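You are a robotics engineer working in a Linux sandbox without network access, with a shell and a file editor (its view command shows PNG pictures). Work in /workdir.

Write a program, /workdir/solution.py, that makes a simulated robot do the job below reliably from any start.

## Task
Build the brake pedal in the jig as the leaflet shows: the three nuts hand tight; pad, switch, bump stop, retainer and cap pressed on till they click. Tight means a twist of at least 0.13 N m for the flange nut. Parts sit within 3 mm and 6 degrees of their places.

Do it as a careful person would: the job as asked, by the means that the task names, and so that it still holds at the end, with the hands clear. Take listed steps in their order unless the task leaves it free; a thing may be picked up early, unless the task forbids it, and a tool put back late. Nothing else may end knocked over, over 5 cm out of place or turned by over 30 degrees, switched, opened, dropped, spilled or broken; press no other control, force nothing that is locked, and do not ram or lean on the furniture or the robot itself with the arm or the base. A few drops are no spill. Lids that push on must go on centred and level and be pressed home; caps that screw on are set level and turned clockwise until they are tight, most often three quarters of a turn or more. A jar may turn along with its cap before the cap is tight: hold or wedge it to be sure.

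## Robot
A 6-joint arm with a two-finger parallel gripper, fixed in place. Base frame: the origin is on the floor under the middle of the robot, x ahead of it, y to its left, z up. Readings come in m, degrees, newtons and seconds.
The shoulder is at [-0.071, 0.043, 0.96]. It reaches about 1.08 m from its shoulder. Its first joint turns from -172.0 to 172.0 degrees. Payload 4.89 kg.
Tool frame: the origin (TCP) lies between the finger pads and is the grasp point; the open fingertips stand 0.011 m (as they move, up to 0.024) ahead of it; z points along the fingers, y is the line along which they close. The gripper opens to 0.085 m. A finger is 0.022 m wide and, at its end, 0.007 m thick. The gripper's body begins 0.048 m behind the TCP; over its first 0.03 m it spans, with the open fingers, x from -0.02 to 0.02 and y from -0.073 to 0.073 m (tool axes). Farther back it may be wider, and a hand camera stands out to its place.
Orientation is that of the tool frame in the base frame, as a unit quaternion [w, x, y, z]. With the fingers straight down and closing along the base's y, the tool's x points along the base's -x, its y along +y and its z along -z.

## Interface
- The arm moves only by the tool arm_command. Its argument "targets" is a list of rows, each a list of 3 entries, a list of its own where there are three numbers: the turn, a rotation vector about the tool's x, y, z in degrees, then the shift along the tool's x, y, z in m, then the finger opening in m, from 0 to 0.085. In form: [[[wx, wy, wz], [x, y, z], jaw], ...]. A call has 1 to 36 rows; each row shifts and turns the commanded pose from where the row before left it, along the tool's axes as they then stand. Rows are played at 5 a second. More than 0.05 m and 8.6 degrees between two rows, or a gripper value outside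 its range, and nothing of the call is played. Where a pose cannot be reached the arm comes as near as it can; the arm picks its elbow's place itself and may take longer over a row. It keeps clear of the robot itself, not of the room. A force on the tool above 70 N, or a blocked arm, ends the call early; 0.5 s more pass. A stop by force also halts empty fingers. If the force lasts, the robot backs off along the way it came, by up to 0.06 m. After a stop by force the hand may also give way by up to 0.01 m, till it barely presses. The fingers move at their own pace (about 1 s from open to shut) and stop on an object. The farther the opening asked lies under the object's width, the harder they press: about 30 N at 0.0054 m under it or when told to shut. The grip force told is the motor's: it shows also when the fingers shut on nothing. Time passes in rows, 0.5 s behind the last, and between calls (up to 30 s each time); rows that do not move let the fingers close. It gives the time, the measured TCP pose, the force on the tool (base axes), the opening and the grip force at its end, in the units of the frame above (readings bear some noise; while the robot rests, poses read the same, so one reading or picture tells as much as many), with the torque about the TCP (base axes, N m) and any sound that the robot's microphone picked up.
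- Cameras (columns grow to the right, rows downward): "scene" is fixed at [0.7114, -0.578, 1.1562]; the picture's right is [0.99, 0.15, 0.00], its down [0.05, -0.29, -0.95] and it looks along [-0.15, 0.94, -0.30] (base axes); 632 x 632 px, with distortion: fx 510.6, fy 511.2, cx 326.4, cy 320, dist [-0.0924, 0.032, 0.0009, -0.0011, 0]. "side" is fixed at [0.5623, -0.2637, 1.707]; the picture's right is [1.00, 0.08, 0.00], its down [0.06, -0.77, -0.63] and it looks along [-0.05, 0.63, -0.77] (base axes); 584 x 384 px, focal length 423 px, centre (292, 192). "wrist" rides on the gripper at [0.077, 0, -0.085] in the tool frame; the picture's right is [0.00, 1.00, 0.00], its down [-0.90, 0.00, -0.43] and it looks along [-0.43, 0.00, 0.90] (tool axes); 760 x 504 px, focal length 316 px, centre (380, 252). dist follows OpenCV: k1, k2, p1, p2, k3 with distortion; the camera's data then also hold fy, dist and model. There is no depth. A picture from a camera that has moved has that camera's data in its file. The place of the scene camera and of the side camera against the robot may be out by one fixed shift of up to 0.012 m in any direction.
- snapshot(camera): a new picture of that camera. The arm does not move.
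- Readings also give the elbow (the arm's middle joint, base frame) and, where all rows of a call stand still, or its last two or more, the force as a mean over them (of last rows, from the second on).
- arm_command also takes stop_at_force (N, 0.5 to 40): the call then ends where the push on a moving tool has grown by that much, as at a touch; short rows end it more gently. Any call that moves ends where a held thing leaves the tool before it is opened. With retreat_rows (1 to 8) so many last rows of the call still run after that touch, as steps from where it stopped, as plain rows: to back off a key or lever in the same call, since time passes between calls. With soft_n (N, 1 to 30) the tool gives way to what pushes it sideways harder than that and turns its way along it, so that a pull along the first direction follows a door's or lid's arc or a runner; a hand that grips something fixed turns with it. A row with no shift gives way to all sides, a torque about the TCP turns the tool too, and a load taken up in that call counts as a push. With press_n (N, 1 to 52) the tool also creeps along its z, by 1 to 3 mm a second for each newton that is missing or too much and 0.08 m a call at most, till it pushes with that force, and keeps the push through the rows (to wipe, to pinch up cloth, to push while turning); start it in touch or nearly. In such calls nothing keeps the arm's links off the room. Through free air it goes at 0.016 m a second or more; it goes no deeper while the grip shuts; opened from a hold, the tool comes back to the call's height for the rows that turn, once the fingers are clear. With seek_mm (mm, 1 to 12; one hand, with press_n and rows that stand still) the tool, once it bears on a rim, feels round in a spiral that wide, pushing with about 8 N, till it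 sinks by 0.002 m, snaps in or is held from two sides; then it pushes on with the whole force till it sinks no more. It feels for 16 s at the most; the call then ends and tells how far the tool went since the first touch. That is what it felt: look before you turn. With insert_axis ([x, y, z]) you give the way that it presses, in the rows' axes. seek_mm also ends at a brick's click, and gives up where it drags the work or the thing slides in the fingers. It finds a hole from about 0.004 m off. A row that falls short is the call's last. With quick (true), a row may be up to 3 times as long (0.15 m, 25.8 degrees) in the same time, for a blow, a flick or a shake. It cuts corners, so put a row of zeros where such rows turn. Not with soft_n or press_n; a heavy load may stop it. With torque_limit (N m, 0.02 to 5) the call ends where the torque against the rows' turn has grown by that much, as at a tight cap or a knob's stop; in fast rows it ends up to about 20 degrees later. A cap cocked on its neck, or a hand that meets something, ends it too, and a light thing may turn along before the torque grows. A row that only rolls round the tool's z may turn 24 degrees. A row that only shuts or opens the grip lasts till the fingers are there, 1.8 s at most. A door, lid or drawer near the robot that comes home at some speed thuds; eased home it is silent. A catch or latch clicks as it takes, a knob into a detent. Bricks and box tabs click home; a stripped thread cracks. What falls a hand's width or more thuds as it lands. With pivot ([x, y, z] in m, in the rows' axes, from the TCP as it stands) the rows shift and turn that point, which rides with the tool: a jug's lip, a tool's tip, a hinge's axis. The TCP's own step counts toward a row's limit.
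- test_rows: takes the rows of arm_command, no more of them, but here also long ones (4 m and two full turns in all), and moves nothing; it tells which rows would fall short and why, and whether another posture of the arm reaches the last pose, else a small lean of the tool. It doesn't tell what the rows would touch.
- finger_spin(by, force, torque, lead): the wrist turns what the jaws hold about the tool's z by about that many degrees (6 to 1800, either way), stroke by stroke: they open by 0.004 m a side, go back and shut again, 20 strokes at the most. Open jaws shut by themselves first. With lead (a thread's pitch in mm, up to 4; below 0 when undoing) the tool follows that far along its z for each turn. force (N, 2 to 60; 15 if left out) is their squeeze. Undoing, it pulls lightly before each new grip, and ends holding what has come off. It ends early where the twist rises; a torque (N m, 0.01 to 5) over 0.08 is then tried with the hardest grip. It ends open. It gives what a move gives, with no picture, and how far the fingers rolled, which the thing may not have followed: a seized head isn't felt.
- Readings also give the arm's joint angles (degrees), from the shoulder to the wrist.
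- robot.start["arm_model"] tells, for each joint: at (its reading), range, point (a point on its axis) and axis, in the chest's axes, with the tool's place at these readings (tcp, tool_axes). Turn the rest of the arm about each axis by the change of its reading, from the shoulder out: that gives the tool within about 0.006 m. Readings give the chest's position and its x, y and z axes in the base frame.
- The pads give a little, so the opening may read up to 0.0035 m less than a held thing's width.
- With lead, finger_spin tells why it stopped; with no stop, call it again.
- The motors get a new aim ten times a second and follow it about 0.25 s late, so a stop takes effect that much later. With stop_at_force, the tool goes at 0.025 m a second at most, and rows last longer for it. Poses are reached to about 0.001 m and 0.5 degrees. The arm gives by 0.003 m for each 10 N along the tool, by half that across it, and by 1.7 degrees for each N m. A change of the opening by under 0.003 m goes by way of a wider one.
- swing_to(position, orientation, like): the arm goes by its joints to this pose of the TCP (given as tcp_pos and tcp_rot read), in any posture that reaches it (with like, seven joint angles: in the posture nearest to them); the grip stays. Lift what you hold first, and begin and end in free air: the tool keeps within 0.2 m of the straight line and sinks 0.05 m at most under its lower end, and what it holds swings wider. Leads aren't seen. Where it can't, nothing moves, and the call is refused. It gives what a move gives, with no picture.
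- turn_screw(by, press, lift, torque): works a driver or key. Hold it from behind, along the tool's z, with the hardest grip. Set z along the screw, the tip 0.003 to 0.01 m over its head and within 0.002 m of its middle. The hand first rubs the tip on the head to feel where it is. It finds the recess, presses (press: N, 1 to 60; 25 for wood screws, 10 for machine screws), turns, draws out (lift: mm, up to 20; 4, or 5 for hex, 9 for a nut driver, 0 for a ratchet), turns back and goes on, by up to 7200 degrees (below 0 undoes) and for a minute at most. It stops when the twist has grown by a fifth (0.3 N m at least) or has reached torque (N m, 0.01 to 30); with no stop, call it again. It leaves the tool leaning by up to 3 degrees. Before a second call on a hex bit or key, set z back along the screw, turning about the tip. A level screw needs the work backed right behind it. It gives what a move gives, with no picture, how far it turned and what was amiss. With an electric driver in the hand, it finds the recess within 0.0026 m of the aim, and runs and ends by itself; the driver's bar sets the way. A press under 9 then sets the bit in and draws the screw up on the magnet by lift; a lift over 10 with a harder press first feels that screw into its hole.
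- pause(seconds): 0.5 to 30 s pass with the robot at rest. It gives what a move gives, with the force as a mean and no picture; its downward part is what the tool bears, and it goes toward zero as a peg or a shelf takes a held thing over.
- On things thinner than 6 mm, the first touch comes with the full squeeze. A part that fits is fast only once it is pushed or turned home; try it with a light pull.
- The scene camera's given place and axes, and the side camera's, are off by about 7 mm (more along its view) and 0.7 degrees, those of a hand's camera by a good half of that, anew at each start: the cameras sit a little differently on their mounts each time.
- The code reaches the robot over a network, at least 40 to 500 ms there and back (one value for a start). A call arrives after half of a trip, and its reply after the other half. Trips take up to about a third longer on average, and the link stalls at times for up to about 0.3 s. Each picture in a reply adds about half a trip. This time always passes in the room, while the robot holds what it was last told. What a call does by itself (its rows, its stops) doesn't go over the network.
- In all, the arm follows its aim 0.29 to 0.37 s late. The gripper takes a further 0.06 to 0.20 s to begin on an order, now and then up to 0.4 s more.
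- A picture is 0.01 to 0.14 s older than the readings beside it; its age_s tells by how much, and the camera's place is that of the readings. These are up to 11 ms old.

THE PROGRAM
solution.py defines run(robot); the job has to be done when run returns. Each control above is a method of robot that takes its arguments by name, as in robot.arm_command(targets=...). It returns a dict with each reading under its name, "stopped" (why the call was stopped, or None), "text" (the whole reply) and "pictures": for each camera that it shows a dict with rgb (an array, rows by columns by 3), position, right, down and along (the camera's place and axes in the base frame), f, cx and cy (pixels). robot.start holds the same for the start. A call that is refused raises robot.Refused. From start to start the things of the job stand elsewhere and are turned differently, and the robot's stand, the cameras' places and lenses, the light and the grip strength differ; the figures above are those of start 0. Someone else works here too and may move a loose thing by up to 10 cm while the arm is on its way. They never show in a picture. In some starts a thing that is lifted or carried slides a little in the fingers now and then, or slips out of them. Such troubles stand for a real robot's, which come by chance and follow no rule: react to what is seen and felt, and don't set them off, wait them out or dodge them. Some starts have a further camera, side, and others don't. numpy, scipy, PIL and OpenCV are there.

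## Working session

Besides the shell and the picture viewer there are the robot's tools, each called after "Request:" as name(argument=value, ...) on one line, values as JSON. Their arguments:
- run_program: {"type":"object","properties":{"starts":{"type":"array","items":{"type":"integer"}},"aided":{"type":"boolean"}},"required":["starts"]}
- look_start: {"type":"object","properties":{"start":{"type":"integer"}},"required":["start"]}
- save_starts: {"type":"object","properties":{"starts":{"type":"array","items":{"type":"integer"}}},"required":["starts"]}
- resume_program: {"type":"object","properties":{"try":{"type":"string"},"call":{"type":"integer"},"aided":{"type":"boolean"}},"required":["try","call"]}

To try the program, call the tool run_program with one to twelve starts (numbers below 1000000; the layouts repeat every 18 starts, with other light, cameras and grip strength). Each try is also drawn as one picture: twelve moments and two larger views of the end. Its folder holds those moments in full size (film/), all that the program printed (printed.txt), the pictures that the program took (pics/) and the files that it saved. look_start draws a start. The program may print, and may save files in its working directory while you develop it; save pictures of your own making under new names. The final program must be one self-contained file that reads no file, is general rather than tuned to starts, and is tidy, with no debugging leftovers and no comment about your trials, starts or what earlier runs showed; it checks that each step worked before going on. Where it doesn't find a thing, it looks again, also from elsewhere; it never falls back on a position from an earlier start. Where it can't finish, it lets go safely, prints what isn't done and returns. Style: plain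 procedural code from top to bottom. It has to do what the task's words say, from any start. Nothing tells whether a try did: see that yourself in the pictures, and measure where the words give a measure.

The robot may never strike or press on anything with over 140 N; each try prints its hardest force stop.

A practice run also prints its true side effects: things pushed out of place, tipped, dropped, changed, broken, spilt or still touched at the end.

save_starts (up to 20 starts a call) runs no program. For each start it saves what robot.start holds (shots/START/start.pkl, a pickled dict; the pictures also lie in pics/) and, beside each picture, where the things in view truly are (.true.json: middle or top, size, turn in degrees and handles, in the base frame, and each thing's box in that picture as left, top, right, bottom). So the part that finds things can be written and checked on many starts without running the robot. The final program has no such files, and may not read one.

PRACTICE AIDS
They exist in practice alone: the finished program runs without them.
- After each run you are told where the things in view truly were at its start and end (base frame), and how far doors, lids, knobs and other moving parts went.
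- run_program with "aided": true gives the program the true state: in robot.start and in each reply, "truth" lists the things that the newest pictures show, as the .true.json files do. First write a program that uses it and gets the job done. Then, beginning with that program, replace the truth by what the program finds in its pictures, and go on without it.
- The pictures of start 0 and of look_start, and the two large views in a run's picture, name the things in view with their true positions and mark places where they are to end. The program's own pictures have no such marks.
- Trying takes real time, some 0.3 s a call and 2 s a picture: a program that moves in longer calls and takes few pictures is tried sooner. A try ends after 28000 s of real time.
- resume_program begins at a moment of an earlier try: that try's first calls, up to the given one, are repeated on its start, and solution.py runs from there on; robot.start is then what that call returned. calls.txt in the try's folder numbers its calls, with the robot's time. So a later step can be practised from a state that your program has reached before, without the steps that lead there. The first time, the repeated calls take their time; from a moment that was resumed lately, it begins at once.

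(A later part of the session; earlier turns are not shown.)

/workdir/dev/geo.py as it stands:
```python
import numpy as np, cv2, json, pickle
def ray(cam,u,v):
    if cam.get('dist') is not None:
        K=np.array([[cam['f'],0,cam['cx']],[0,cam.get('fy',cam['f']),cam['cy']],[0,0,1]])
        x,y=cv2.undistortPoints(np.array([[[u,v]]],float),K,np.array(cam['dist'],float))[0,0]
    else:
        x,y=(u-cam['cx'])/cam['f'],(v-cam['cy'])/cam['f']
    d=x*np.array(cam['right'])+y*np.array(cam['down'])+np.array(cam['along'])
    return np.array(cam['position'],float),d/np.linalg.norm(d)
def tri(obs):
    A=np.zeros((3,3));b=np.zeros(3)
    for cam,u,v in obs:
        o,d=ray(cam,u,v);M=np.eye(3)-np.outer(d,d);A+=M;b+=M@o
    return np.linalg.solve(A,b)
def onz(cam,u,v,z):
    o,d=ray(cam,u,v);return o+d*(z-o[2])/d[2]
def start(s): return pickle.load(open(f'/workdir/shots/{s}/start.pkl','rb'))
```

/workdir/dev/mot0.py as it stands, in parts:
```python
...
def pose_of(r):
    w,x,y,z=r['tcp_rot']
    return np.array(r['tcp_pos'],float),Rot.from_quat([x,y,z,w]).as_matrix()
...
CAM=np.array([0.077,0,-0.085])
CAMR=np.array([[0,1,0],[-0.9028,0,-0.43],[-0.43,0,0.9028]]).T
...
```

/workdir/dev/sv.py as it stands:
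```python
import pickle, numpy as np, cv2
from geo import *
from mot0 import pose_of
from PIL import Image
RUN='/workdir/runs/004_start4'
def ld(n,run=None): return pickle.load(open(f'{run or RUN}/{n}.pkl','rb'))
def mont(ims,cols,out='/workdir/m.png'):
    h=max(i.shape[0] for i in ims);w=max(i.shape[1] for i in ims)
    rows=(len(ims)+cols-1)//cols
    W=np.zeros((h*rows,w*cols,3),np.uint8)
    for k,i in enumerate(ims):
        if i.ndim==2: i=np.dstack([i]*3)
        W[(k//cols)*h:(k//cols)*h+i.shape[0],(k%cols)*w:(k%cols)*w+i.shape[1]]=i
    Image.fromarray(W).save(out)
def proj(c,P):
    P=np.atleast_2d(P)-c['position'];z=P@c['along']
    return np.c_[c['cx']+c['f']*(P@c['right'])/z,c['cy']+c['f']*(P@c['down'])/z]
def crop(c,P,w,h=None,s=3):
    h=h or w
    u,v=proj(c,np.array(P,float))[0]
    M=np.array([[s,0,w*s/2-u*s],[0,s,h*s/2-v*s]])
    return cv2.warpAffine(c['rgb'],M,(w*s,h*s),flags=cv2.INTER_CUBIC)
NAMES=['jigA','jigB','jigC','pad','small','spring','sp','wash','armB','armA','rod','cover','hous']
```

View /workdir/m.png

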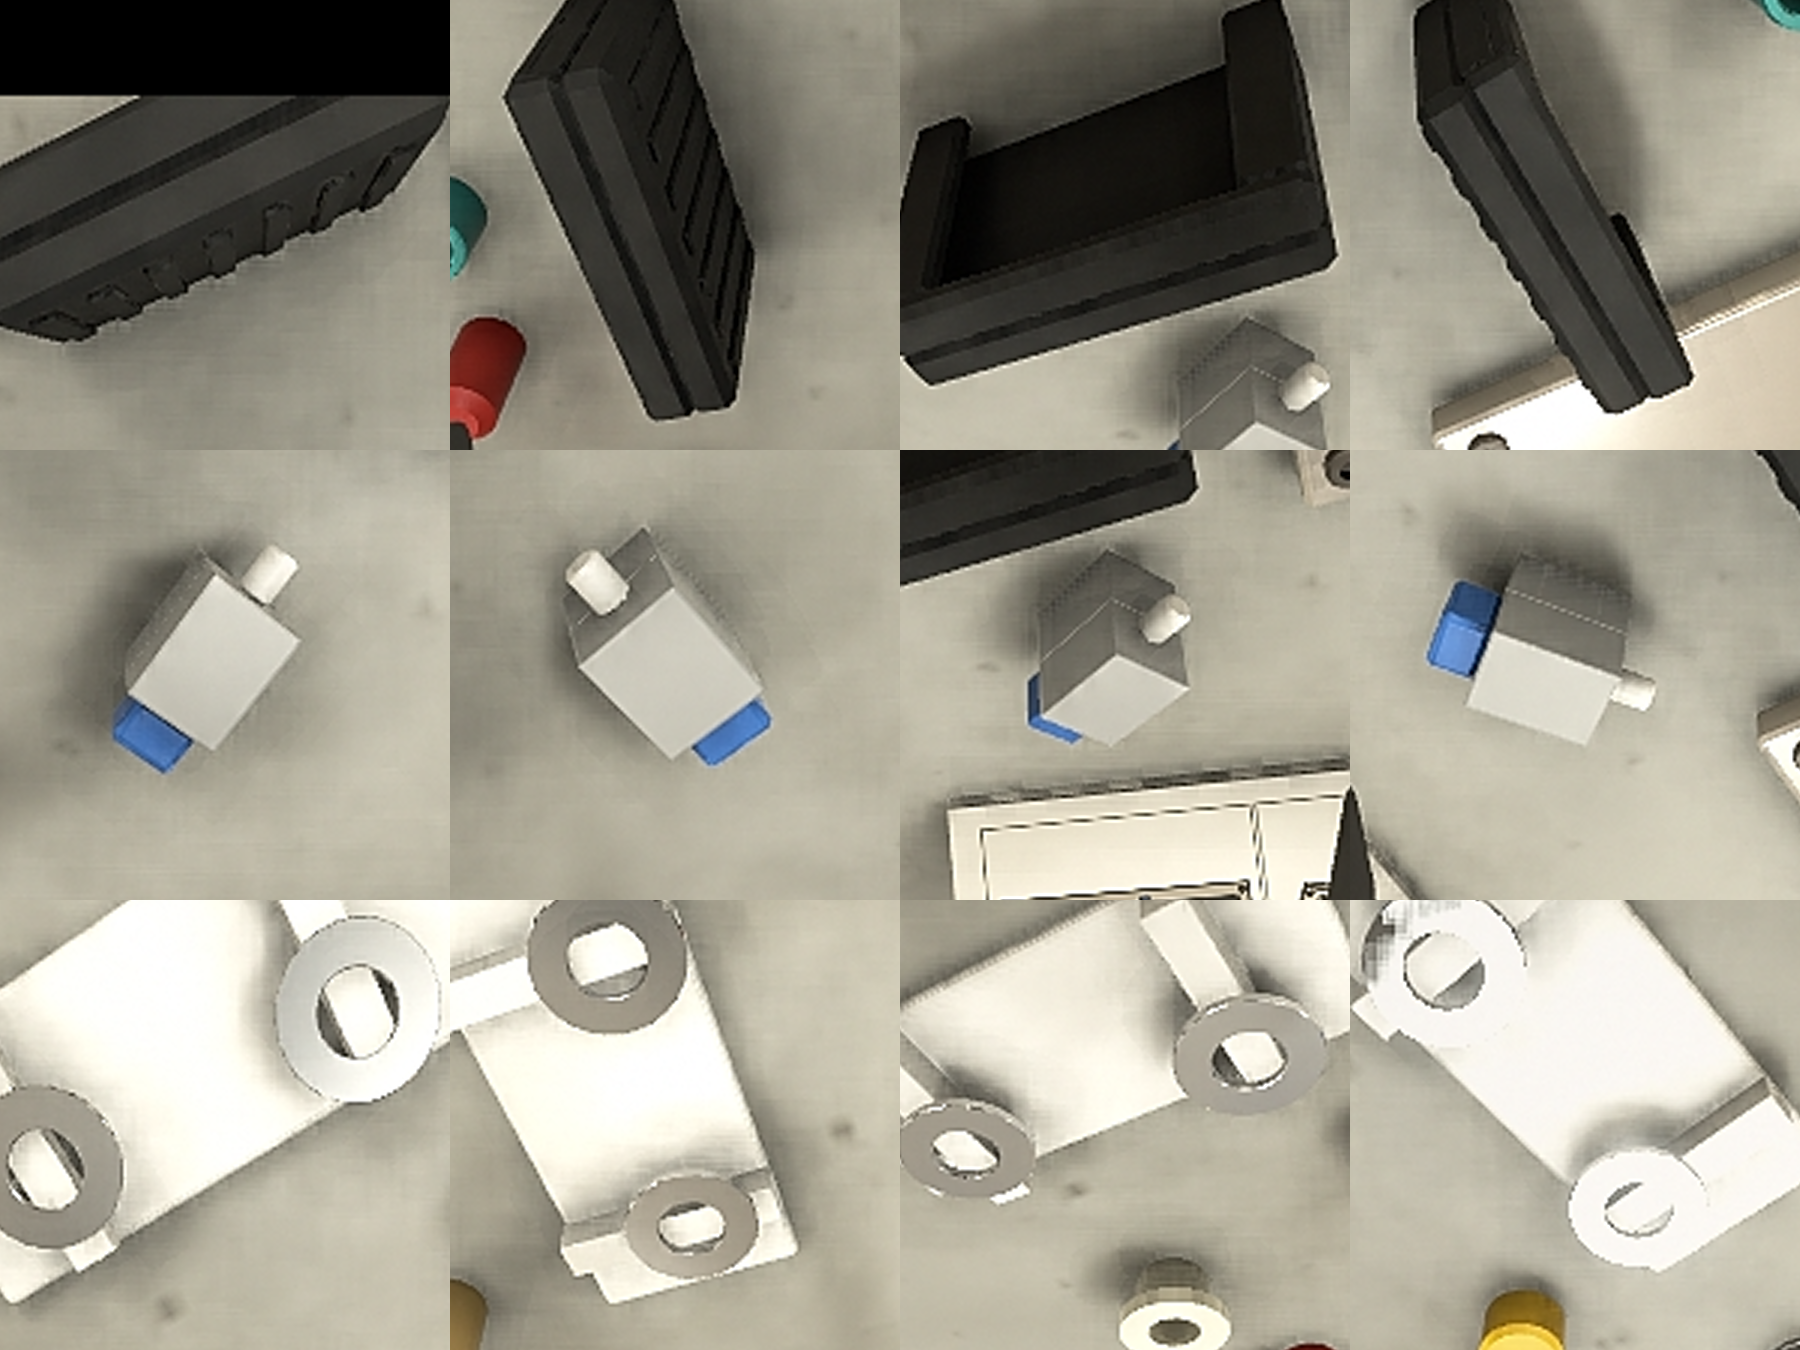

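View /workdir/m2.png

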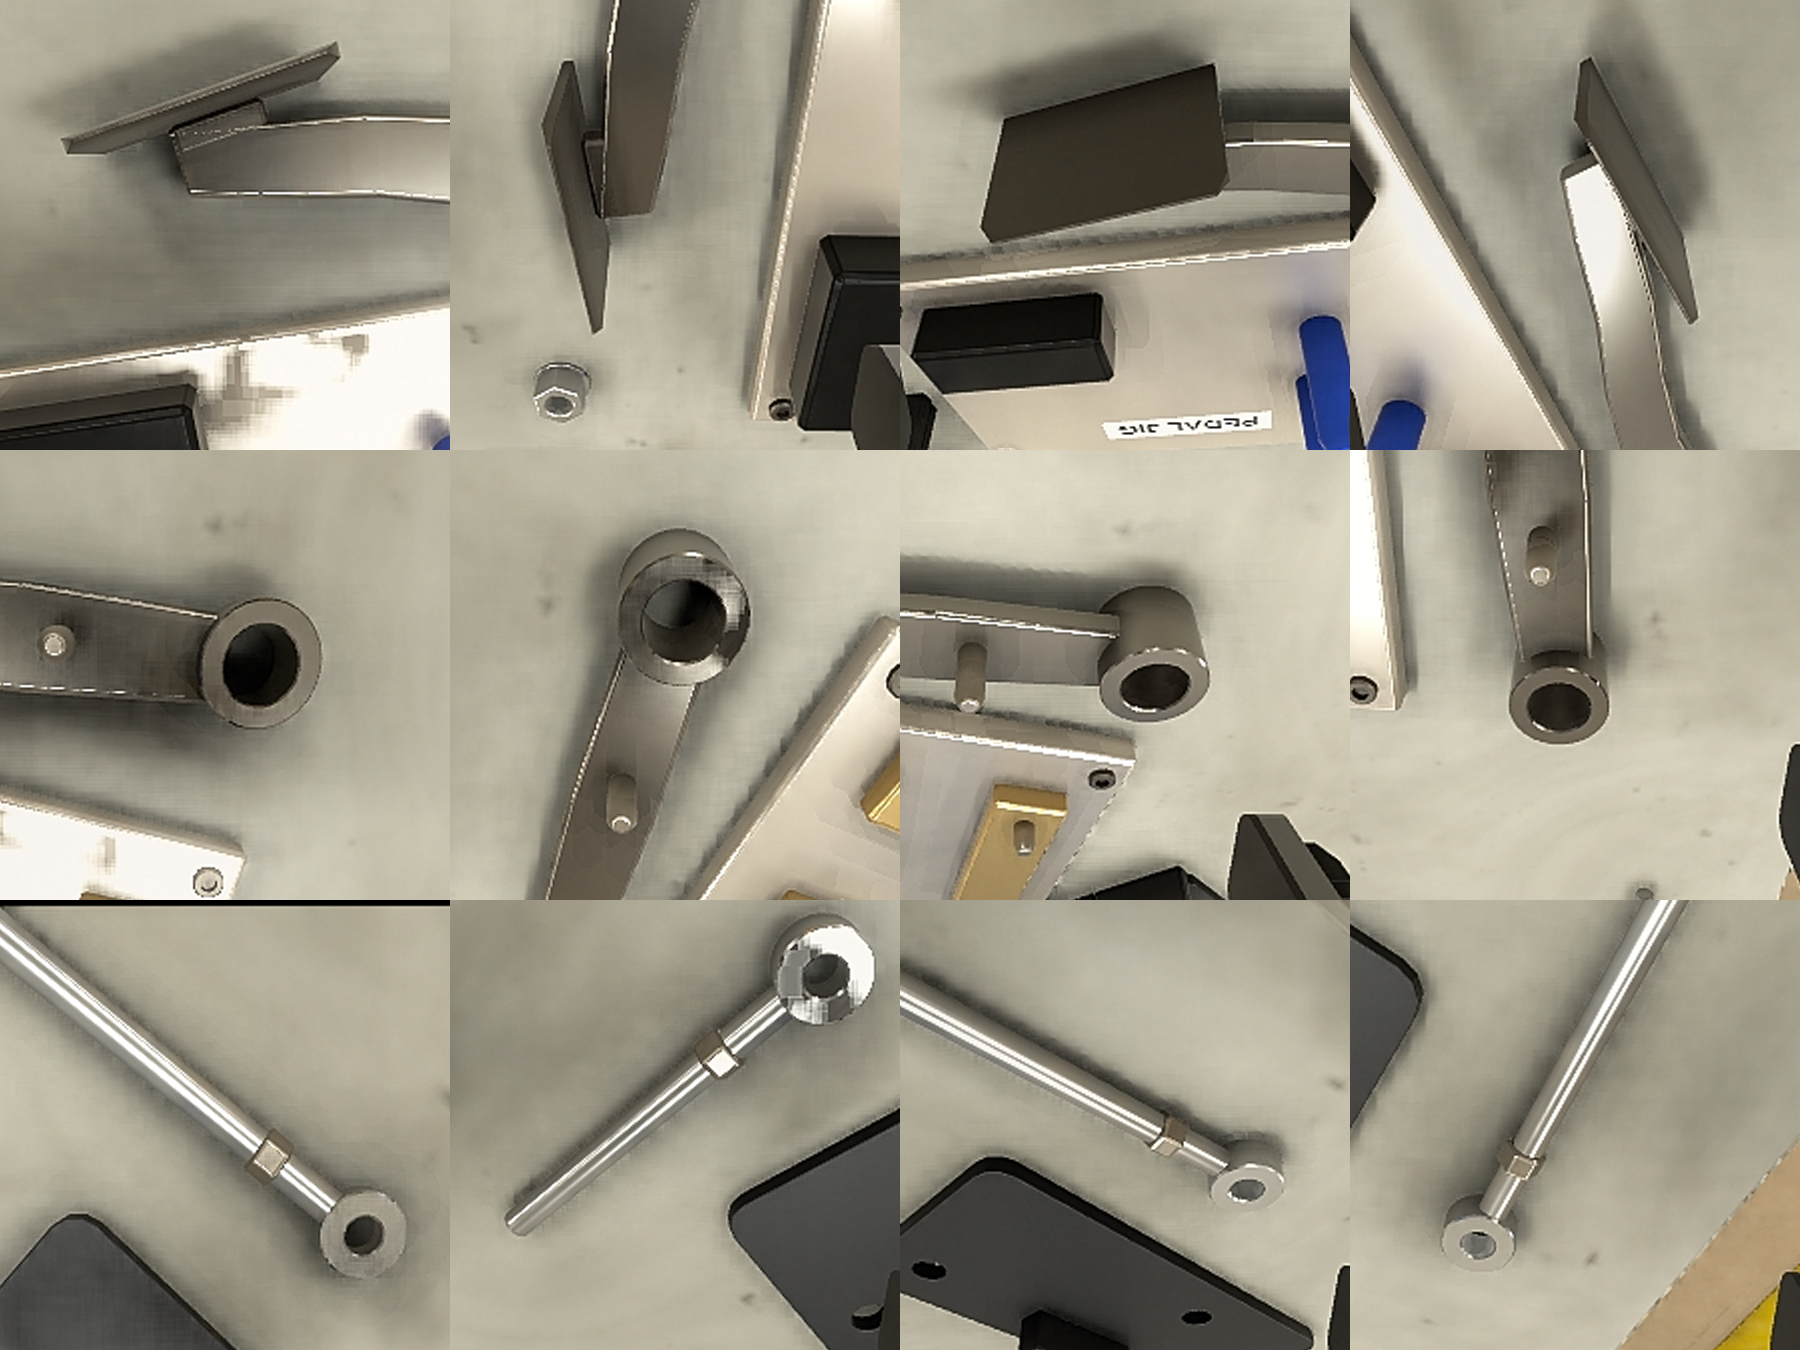

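```bash
cd /workdir/dev; python3 -c "
from sv import *
L=[]
for n,P,w in [('spring',(0.804,0.258,0.747),225)]:
  for k in range(4): L.append(crop(ld(f'{n}_{k}')[1],P,225,225,2))
for n,P,w in [('sp',(0.625,0.045,0.755),225),('small',(0.61,0.21,0.75),225)]:
  for k in range(4): L.append(crop(ld(f'{n}_{k}')[1],P,225,225,2))
mont(L,4)
"
```

```text
(no output)
```

View /workdir/m.png

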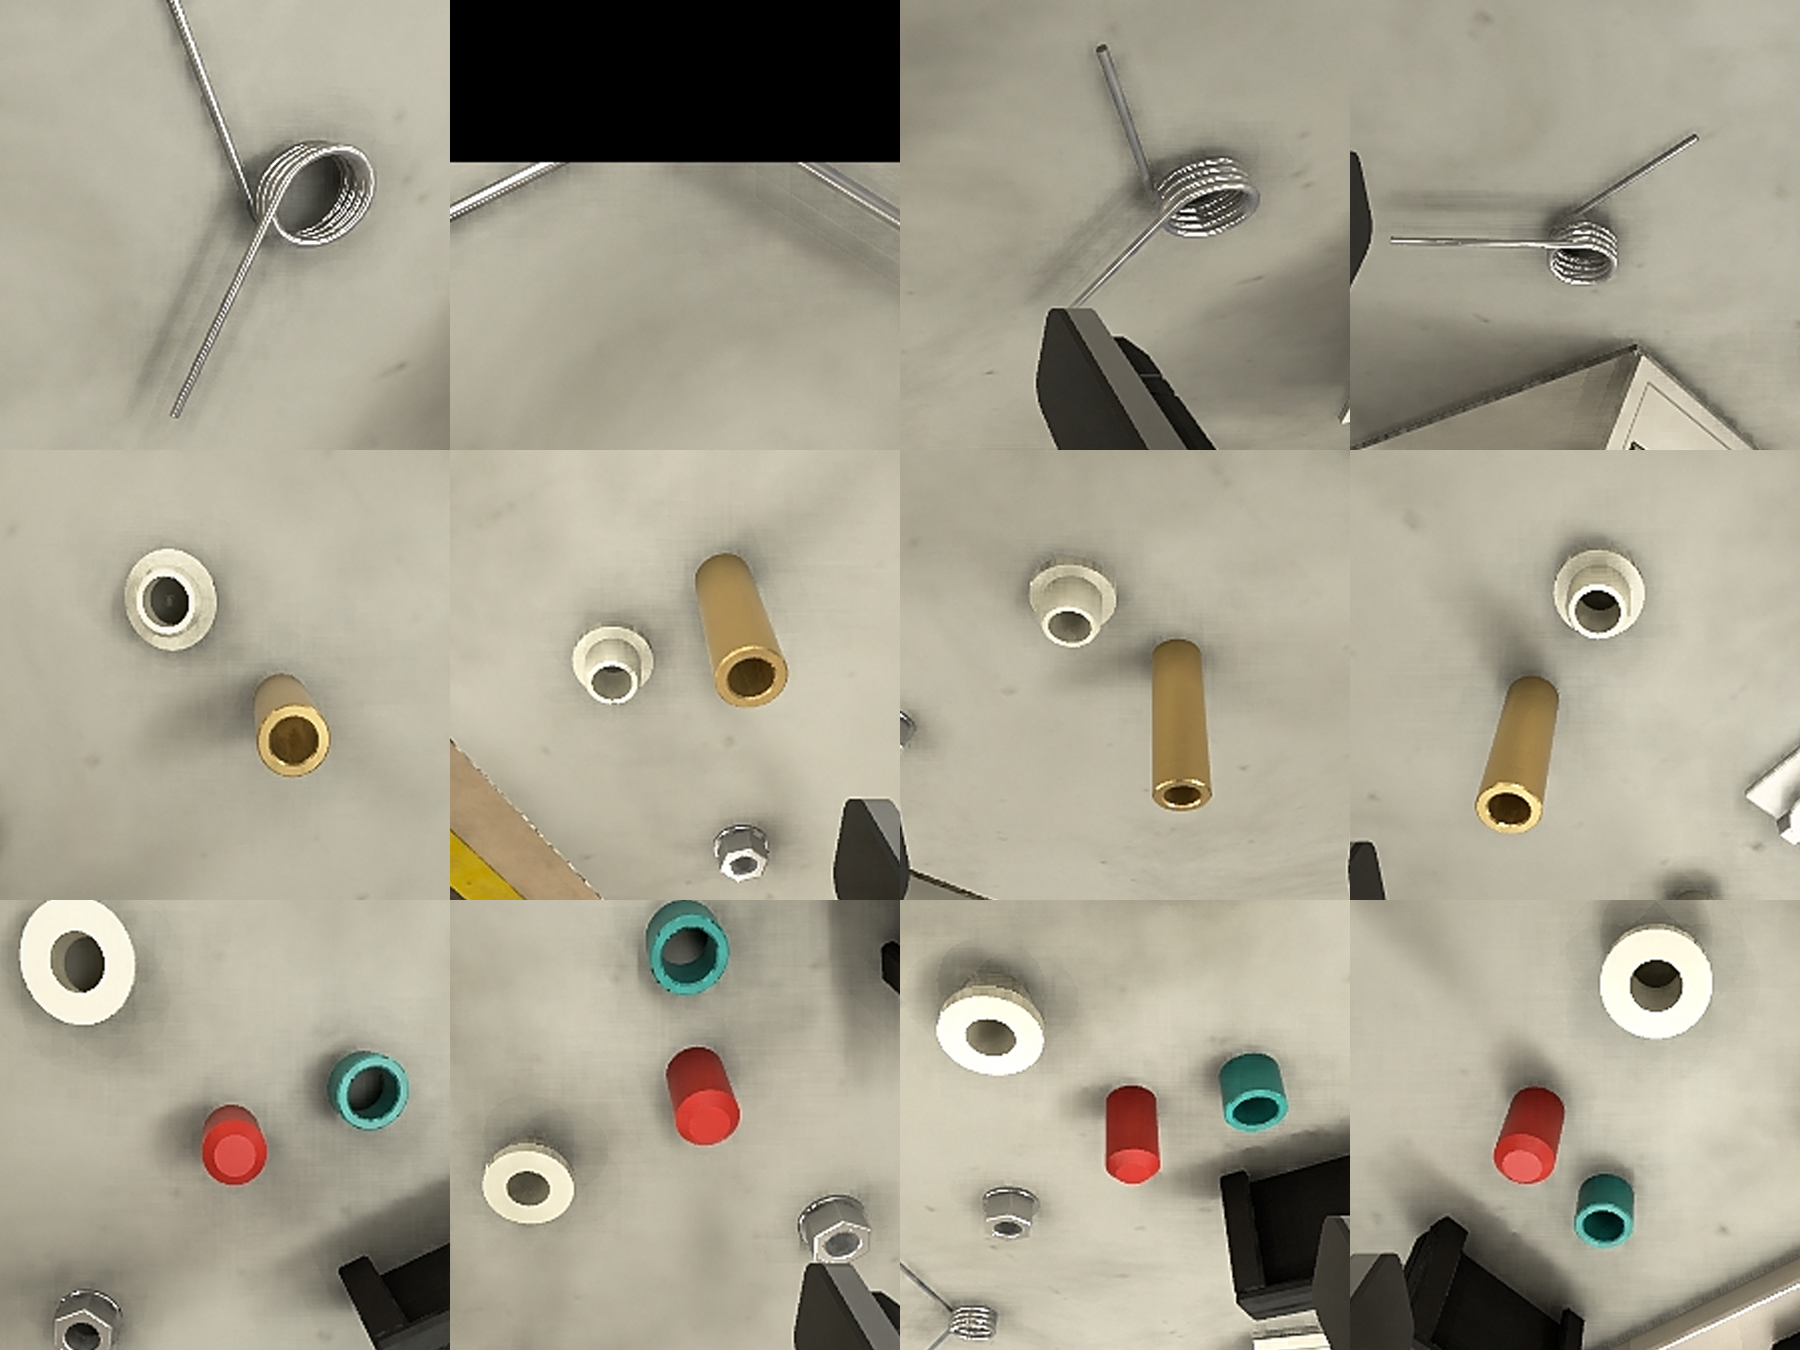

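```bash
cd /workdir/dev; cat > ba.py <<'EOF'
from sv import *
from scipy.spatial.transform import Rotation as Rot
from scipy.optimize import least_squares
from mot0 import CAM,CAMR
V=[ld(f'{n}_{k}') for n in NAMES for k in range(4)]
g=np.array([cv2.cvtColor(c['rgb'],cv2.COLOR_RGB2GRAY) for r,c in V])
mask=(np.percentile(g,80,axis=0)>110).astype(np.uint8); mask=cv2.erode(mask,np.ones((13,13)))
sift=cv2.SIFT_create(contrastThreshold=0.01)
F=[sift.detectAndCompute(x,mask) for x in g]
F=[(np.array([k.pt for k in kp]),d) for kp,d in F]
def orth(M): U,_,W=np.linalg.svd(M);return U@W
def poses(mode):
    P=[];Rs=[]
    for r,c in V:
        if mode=='cam': P.append(c['position']);Rs.append(orth(np.array([c['right'],c['down'],c['along']]).T))
        elif mode=='tcp':
            p,R=pose_of(r);P.append(p+R@CAM);Rs.append(R@orth(CAMR))
        else:
            p,R=pose_of(r);Rc=orth(np.array([c['right'],c['down'],c['along']]).T);P.append(p+Rc@orth(CAMR).T@CAM);Rs.append(Rc)
    return np.array(P),np.array(Rs)
I=[];J=[];A=[];B=[]
bf=cv2.BFMatcher()
for i in range(len(V)):
    for j in range(i+1,len(V)):
        if np.linalg.norm(V[i][1]['position']-V[j][1]['position'])>0.35: continue
        for m,n in bf.knnMatch(F[i][1],F[j][1],k=2):
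            if m.distance<0.65*n.distance: I.append(i);J.append(j);A.append(F[i][0][m.queryIdx]);B.append(F[j][0][m.trainIdx])
I,J,A,B=map(np.array,(I,J,A,B))
def res(x,P,Rs,full=False):
    Pc=P+Rs@x[:3];Rc=Rs@Rot.from_rotvec(x[3:6]).as_matrix()
    f=315.8*(1+x[6])
    def d(U,K):
        n=(U-[380+x[8],252+x[9]])/f; n=n*(1+x[7]*(n**2).sum(1))[:,None]
        v=np.einsum('nij,nj->ni',Rc[K],np.c_[n,np.ones(len(n))]);return v/np.linalg.norm(v,axis=1)[:,None]
    a,b=d(A,I),d(B,J);t=Pc[J]-Pc[I]
    e=(np.cross(a,b)*t).sum(1)/np.sqrt((np.cross(a,t)**2).sum(1)+(np.cross(b,t)**2).sum(1))*f
    if full:
        ab=(a*b).sum(1);s=((t*a).sum(1)-ab*(t*b).sum(1))/(1-ab**2);return e,Pc[I]+a*s[:,None]
    return e
if __name__=='__main__':
  print(len(I))
  for mode in ('cam','tcp','mix'):
    P,Rs=poses(mode)
    for nfree in (6,7,10):
        x=np.zeros(nfree)
        for sc in (4,1,0.4):
            o=least_squares(lambda y:res(np.r_[y,np.zeros(10-nfree)],P,Rs),x,loss='cauchy',f_scale=sc,x_scale='jac');x=o.x
        e,X=res(np.r_[x,np.zeros(10-nfree)],P,Rs,True)
        ok=np.abs(e)<1.5
        z=X[ok,2];z=z[np.abs(z-0.74)<0.004]
        print(mode,nfree,(x[:3]*1000).round(2),np.degrees(x[3:6]).round(3),x[6:].round(4),'inl',ok.sum(),'med',np.median(np.abs(e[ok])).round(3),'z',np.median(z).round(5),len(z))
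EOF
python3 ba.py
```

```text
8504
cam 6 [3.28 3.64 0.32] [-0.513  0.201  0.144] [] inl 2697 med 0.168 z 0.73938 223
cam 7 [  1.09  24.5  123.89] [25.852  0.754  1.952] [-1.] inl 8504 med 0.0 z 0.74008 42
cam 10 [-4.81 -5.28 86.  ] [33.385  0.234  3.538] [-1.00000000e+00  3.46138847e+10 -1.41182000e+01 -1.49261000e+02] inl 8504 med 0.0 z 0.73964 15
tcp 6 [3.43 3.69 0.56] [-0.538  0.215  0.067] [] inl 2694 med 0.218 z 0.74013 225
tcp 7 [  3.    24.21 122.66] [23.679  0.417  1.892] [-1.] inl 8504 med 0.0 z 0.74087 30
tcp 10 [ -2.14  12.61 101.66] [3.4547e+01 6.0000e-03 4.1360e+00] [-1.00000000e+00  4.30857405e+10 -6.26070000e+00 -1.29137300e+02] inl 8504 med 0.0 z 0.7398 20
mix 6 [3.34 3.66 0.51] [-0.539  0.226  0.135] [] inl 2694 med 0.166 z 0.73994 224
mix 7 [  3.94  28.89 106.11] [18.261  0.863  1.655] [-1.] inl 8504 med 0.0 z 0.74002 32
mix 10 [ 1.44 -2.35 83.62] [30.328  0.528  2.871] [-1.00000000e+00  8.02898058e+04 -9.29100000e+00 -1.16820900e+02] inl 8504 med 0.0 z 0.73878 11/workdir/dev/ba.py:33: RuntimeWarning: divide by zero encountered in divide
  n=(U-[380+x[8],252+x[9]])/f; n=n*(1+x[7]*(n**2).sum(1))[:,None]
/workdir/dev/ba.py:33: RuntimeWarning: invalid value encountered in multiply
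  n=(U-[380+x[8],252+x[9]])/f; n=n*(1+x[7]*(n**2).sum(1))[:,None]
```

```bash
cd /workdir/dev; sed -i 's/f\n    if full/XX/; s/(np.cross(b,t)\*\*2).sum(1))\*f/(np.cross(b,t)**2).sum(1))*315.8/' ba.py; python3 - <<'EOF'
from ba import *
P,Rs=poses('mix')
x=np.r_[0.0033,0.0037,0.0005,np.radians([-0.539,0.226,0.135]),0,0,0,0]
e,X=res(x,P,Rs,True);ok=np.abs(e)<1.0
import ba
ba.I,ba.J,ba.A,ba.B=I[ok],J[ok],A[ok],B[ok]
for mode in ('cam','tcp','mix'):
  P,Rs=poses(mode)
  for nfree in (6,7,8,10):
    o=least_squares(lambda y:res(np.r_[y,np.zeros(10-nfree)],P,Rs),x[:nfree],loss='cauchy',f_scale=0.4,x_scale='jac');y=o.x
    e,X=res(np.r_[y,np.zeros(10-nfree)],P,Rs,True)
    z=X[:,2];z=z[np.abs(z-0.74)<0.004]
    print(mode,nfree,(y[:3]*1000).round(2),np.degrees(y[3:6]).round(3),y[6:].round(4),'cost',round(o.cost,1),'med',np.median(np.abs(e)).round(3),'z',np.median(z).round(5),len(z))
EOF
```

```text
cam 6 [3.26 3.65 0.31] [-0.51   0.208  0.139] [] cost 69.4 med 0.157 z 0.73936 207
cam 7 [3.26 3.64 0.24] [-0.514  0.208  0.139] [0.0003] cost 69.4 med 0.157 z 0.73937 207
cam 8 [3.24 3.7  0.26] [-0.501  0.211  0.138] [-0.0001 -0.0005] cost 69.2 med 0.156 z 0.73937 206
cam 10 [3.21 3.7  0.27] [-0.495  0.205  0.14 ] [-0.0002 -0.0005 -0.0917 -0.0424] cost 69.2 med 0.158 z 0.7394 206
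tcp 6 [3.4  3.69 0.56] [-0.536  0.223  0.063] [] cost 87.0 med 0.21 z 0.74011 211
tcp 7 [3.39 3.67 0.39] [-0.544  0.225  0.062] [0.0008] cost 86.9 med 0.21 z 0.74011 211
tcp 8 [3.4  3.58 0.4 ] [-0.563  0.221  0.064] [0.0014 0.0008] cost 86.5 med 0.206 z 0.74012 211
tcp 10 [3.35 3.56 0.44] [-0.54   0.213  0.068] [ 0.0011  0.0008 -0.1237 -0.1789] cost 86.4 med 0.207 z 0.74015 209
mix 6 [3.32 3.68 0.52] [-0.534  0.231  0.13 ] [] cost 68.8 med 0.158 z 0.73991 211
mix 7 [3.32 3.68 0.55] [-0.532  0.231  0.13 ] [-0.0002] cost 68.8 med 0.158 z 0.73991 210
mix 8 [3.33 3.67 0.55] [-0.535  0.23   0.13 ] [-0.0001  0.0001] cost 68.8 med 0.157 z 0.73992 210
mix 10 [3.3  3.66 0.59] [-0.512  0.226  0.133] [-0.0003  0.0002 -0.0713 -0.1738] cost 68.8 med 0.159 z 0.73995 210
```

```bash
cd /workdir/dev
cat > meas.py <<'EOF'
from sv import *
from scipy.spatial.transform import Rotation as Rot
from mot0 import CAM,CAMR
def orth(M): U,_,W=np.linalg.svd(M);return U@W
X4=np.r_[0.00332,0.00368,0.00052,np.radians([-0.534,0.231,0.13])]
def cal(rc,x=X4):
    r,c=rc;p,_=pose_of(r);Rc=orth(np.array([c['right'],c['down'],c['along']]).T)
    c=dict(c);c['position']=p+Rc@orth(CAMR).T@CAM+Rc@x[:3];Rc=Rc@Rot.from_rotvec(x[3:]).as_matrix()
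    c['right'],c['down'],c['along']=Rc.T;return c
VW={f'{n}_{k}':cal(ld(f'{n}_{k}')) for n in NAMES for k in range(4)}
def frame(x,y,yaw,z=0.74):
    T=np.eye(4);T[:3,:3]=Rot.from_euler('z',yaw,degrees=True).as_matrix();T[:3,3]=x,y,z;return T
def ortho(c,T,xr,yr,z,s=4,grid=10,axes=(0,1,2)):
    xs=np.arange(xr[0],xr[1],1/s);ys=np.arange(yr[1],yr[0],-1/s)
    X,Y=np.meshgrid(xs,ys);P=np.zeros((X.size,3));P[:,axes[0]]=X.ravel();P[:,axes[1]]=Y.ravel();P[:,axes[2]]=z
    P=P/1000@T[:3,:3].T+T[:3,3]
    uv=proj(c,P).reshape(*X.shape,2).astype(np.float32)
    im=cv2.remap(c['rgb'],uv[...,0],uv[...,1],cv2.INTER_CUBIC)
    im=(255*(im/255.)**0.7).astype(np.uint8)
    if grid:
        for x in range(int(np.ceil(xr[0]/grid))*grid,int(xr[1]),grid):
            u=int(round((x-xr[0])*s))
            for y in range(int(np.ceil(yr[0]/grid))*grid,int(yr[1]),grid):
                v=int(round((yr[1]-y)*s));cv2.drawMarker(im,(u,v),(255,0,255),cv2.MARKER_CROSS,5,1)
            if x%(2*grid)==0: cv2.putText(im,str(x),(u-8,12),0,0.4,(255,0,0),1)
        for y in range(int(np.ceil(yr[0]/grid))*grid,int(yr[1]),grid):
            if y%(2*grid)==0: cv2.putText(im,str(y),(0,int((yr[1]-y)*s)+4),0,0.4,(255,0,0),1)
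    return im
def triT(T,obs):
    P=tri([(VW[n],u,v) for n,u,v in obs]);return (T[:3,:3].T@(P-T[:3,3])*1000).round(1)
EOF
python3 -c "
from meas import *
I=frame(0,0,0,0)
print(triT(I,[('jigA_0',486,196),('jigA_2',474,250),('jigA_3',321,295)]))
print(triT(I,[('jigA_2',585,64),('jigA_3',490,291)]))
print(triT(I,[('jigC_0',305,248),('jigC_2',317,285),('jigC_3',195,159)]))
print(triT(I,[('jigC_0',232,15),('jigC_2',231,145),('jigC_3',426,60)]))
print('pins',triT(I,[('jigA_0',362,126),('jigA_2',365,227),('jigA_3',352,207)]),triT(I,[('jigA_2',521,130),('jigA_3',468,285)]))
print('posts',triT(I,[('jigA_2',84,143),('jigC_2',570,225),('jigC_3',445,353)]),triT(I,[('jigA_2',134,221),('jigC_2',547,277),('jigC_3',383,368),('jigC_0',586,130)]))
"
```

```text
[363.4 612.  751.7]
[269.4 516.3 753.6]
[611.3 362.  753.6]
[517.3 268.3 753.4]
pins [401.7 526.  770.4] [303.  517.3 771.5]
posts [435.  403.5 801.2] [464.6 433.  801.4]
```

```bash
cd /workdir/dev; python3 -c "
from meas import *
J=frame(0.44035,0.43965,-45.13)
print('pins',triT(J,[('jigA_0',362,126),('jigA_2',365,227),('jigA_3',352,207)]),triT(J,[('jigA_2',521,130),('jigA_3',468,285)]))
print('posts',triT(J,[('jigA_2',84,143),('jigC_2',570,225),('jigC_3',445,353)]),triT(J,[('jigA_2',134,221),('jigC_2',547,277),('jigC_3',383,368),('jigC_0',586,130)]))
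print('rail',triT(J,[('jigA_0',237,144),('jigA_2',245,226),('jigA_3',302,61)]),triT(J,[('jigA_0',286,147),('jigA_2',295,228),('jigA_3',306,119)]))
print('block',triT(J,[('jigC_0',266,68),('jigC_2',263,206),('jigC_3',384,121)]),triT(J,[('jigC_0',391,41),('jigC_2',390,189),('jigC_3',421,227)]))
a=ortho(VW['jigA_3'],J,(-200,0),(-90,90),20,4);b=ortho(VW['jigC_3'],J,(0,200),(-90,90),10,4)
mont([a,b],2)
"
```

```text
pins [-88.4  33.5  30.4] [-151.9  -42.5   31.5]
posts [ 21.9 -29.4  61.2] [21.8 12.5 61.4]
rail [-13.4  53.   22.1] [-42.2  54.4  17.5]
block [162.7 -40.   33.6] [ 99.  -39.1  31.2]
```

View /workdir/m.png

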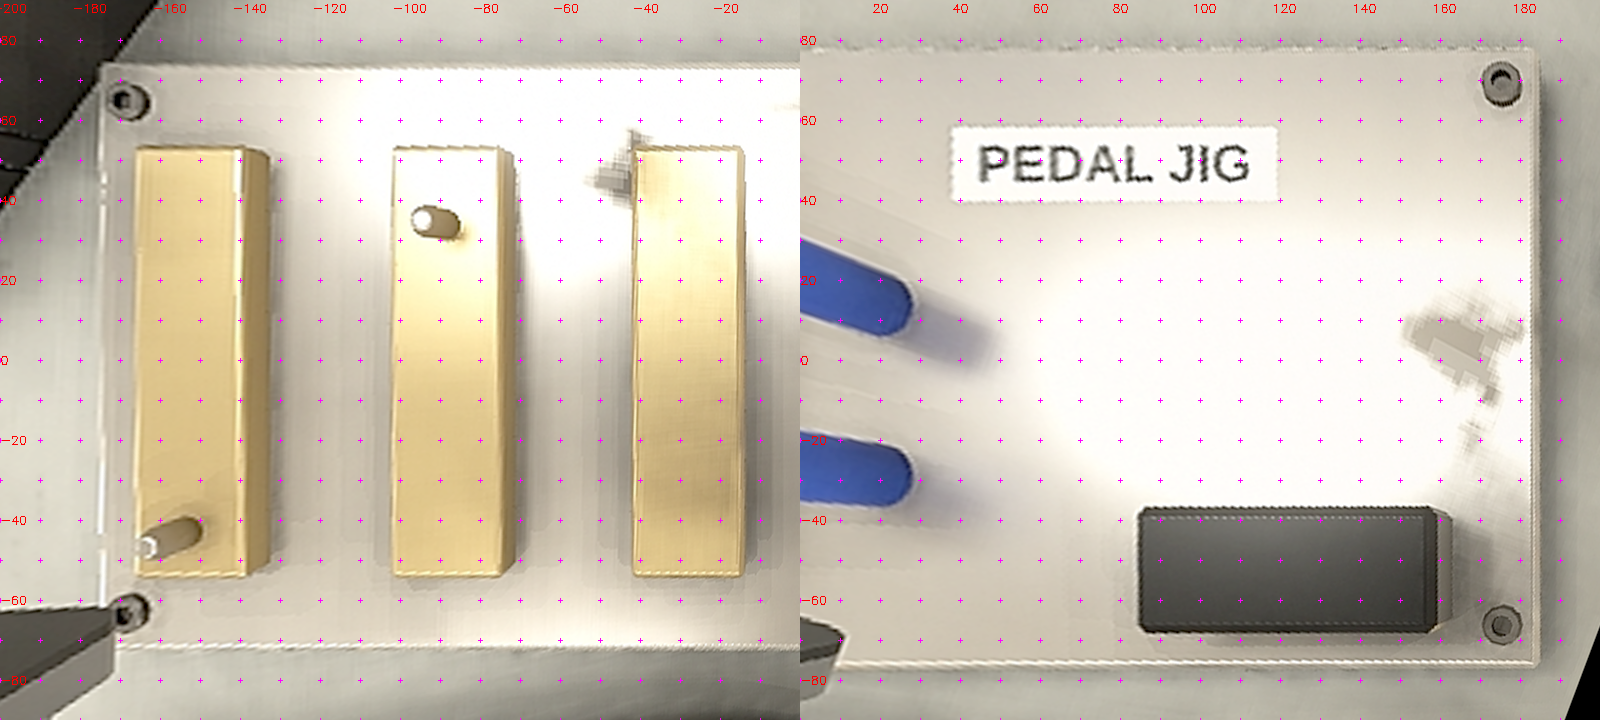

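```bash
cd /workdir/dev; python3 -c "
from meas import *
H=frame(0.347,0.691,-172)
def hs(n,u,v,P=(0.347,0.691,0.78)):
    c=proj(VW[n],np.array(P))[0];return (n,c[0]+((u%760)-380)/2,c[1]+((v%560)-280)/2)
import sv
raw={n:ld(n)[1] for n in VW}
def hs(n,u,v,P=(0.347,0.691,0.78)):
    c=proj(raw[n],np.array(P))[0];return (n,c[0]+((u%760)-380)/2,c[1]+((v%560)-280)/2)
def t(name,L,T=H,P=(0.347,0.691,0.78),pre='hous'): print(name,triT(T,[hs(f'{pre}_{k}',u,v,P) for k,u,v in L]))
t('pivot',[(0,294,362),(1,1191,417),(2,312,998),(3,1026,880)])
t('studL',[(0,64,312),(1,1125,514),(2,117,955),(3,1001,620)])
t('studR',[(1,875,178),(2,537,741),(3,1357,963)])
t('hole1',[(0,297,460),(1,1294,301),(3,912,738)])
t('hole2',[(0,314,160),(1,1044,242),(3,1198,715)])
t('peg',[(0,450,324),(1,1201,166),(3,1089,869)])
t('blade',[(0,594,279),(2,588,788),(3,1152,935)])
t('thread',[(1,1184,343),(2,318,905),(3,1043,811)])
t('wallcorner',[(1,768,128),(3,1443,898)])
t('slot',[(2,300,700),(1,920,315)])
t('gusset tip',[(0,218,252),(1,1105,327),(3,1102,628)])
t('gusset top',[(0,140,177),(1,1050,398)])
t('gusset2 tip',[(0,436,75),(1,988,134),(3,1272,800)])
t('ring',[(0,87,226),(1,1074,427)])
C=frame(0.09,0.663,-53)
for nm,L in [('h1',[(0,109,1231),(2,875,1270)]),('h2',[(0,488,1396),(2,1240,1379)]),('h3',[(0,476,1605),(2,1223,1498)]),('rib',[(0,253,1358),(2,1023,1396)])]: t(nm,L,C,(0.09,0.663,0.75),'cover')
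A=frame(0.327,0.377,-37)
mont([ortho(VW['hous_0'],H,(-100,100),(-75,75),5,4),ortho(VW['cover_2'],C,(-100,100),(-75,75),5,4),ortho(VW['armA_0'],A,(-155,45),(-50,50),19,4),ortho(VW['armB_0'],A,(-40,160),(-50,50),19,4)],2)
"
```

```text
pivot [-24.5  -7.5  90.5]
studL [-64.5  31.7  81.2]
studR [63.6 31.  80.8]
hole1 [-61.8 -42.3   4.2]
hole2 [ 2.6 33.8  4.1]
peg [ 12.1 -30.6  20.3]
blade [ 58.2 -45.1  13.8]
thread [-24.7  -7.3  56.3]
wallcorner [80.8 58.6 59. ]
slot [22.  56.3 62.8]
gusset tip [-40.   30.7   5.7]
gusset top [-39.6  52.2  38.9]
gusset2 tip [46.2 31.1  3.5]
ring [-62.   54.1  32.5]
h1 [63.1 19.6  5.3]
h2 [-24.7 -19.9   5.4]
h3 [-64.7  18.7   5.7]
rib [21.  14.5 20.4]
```

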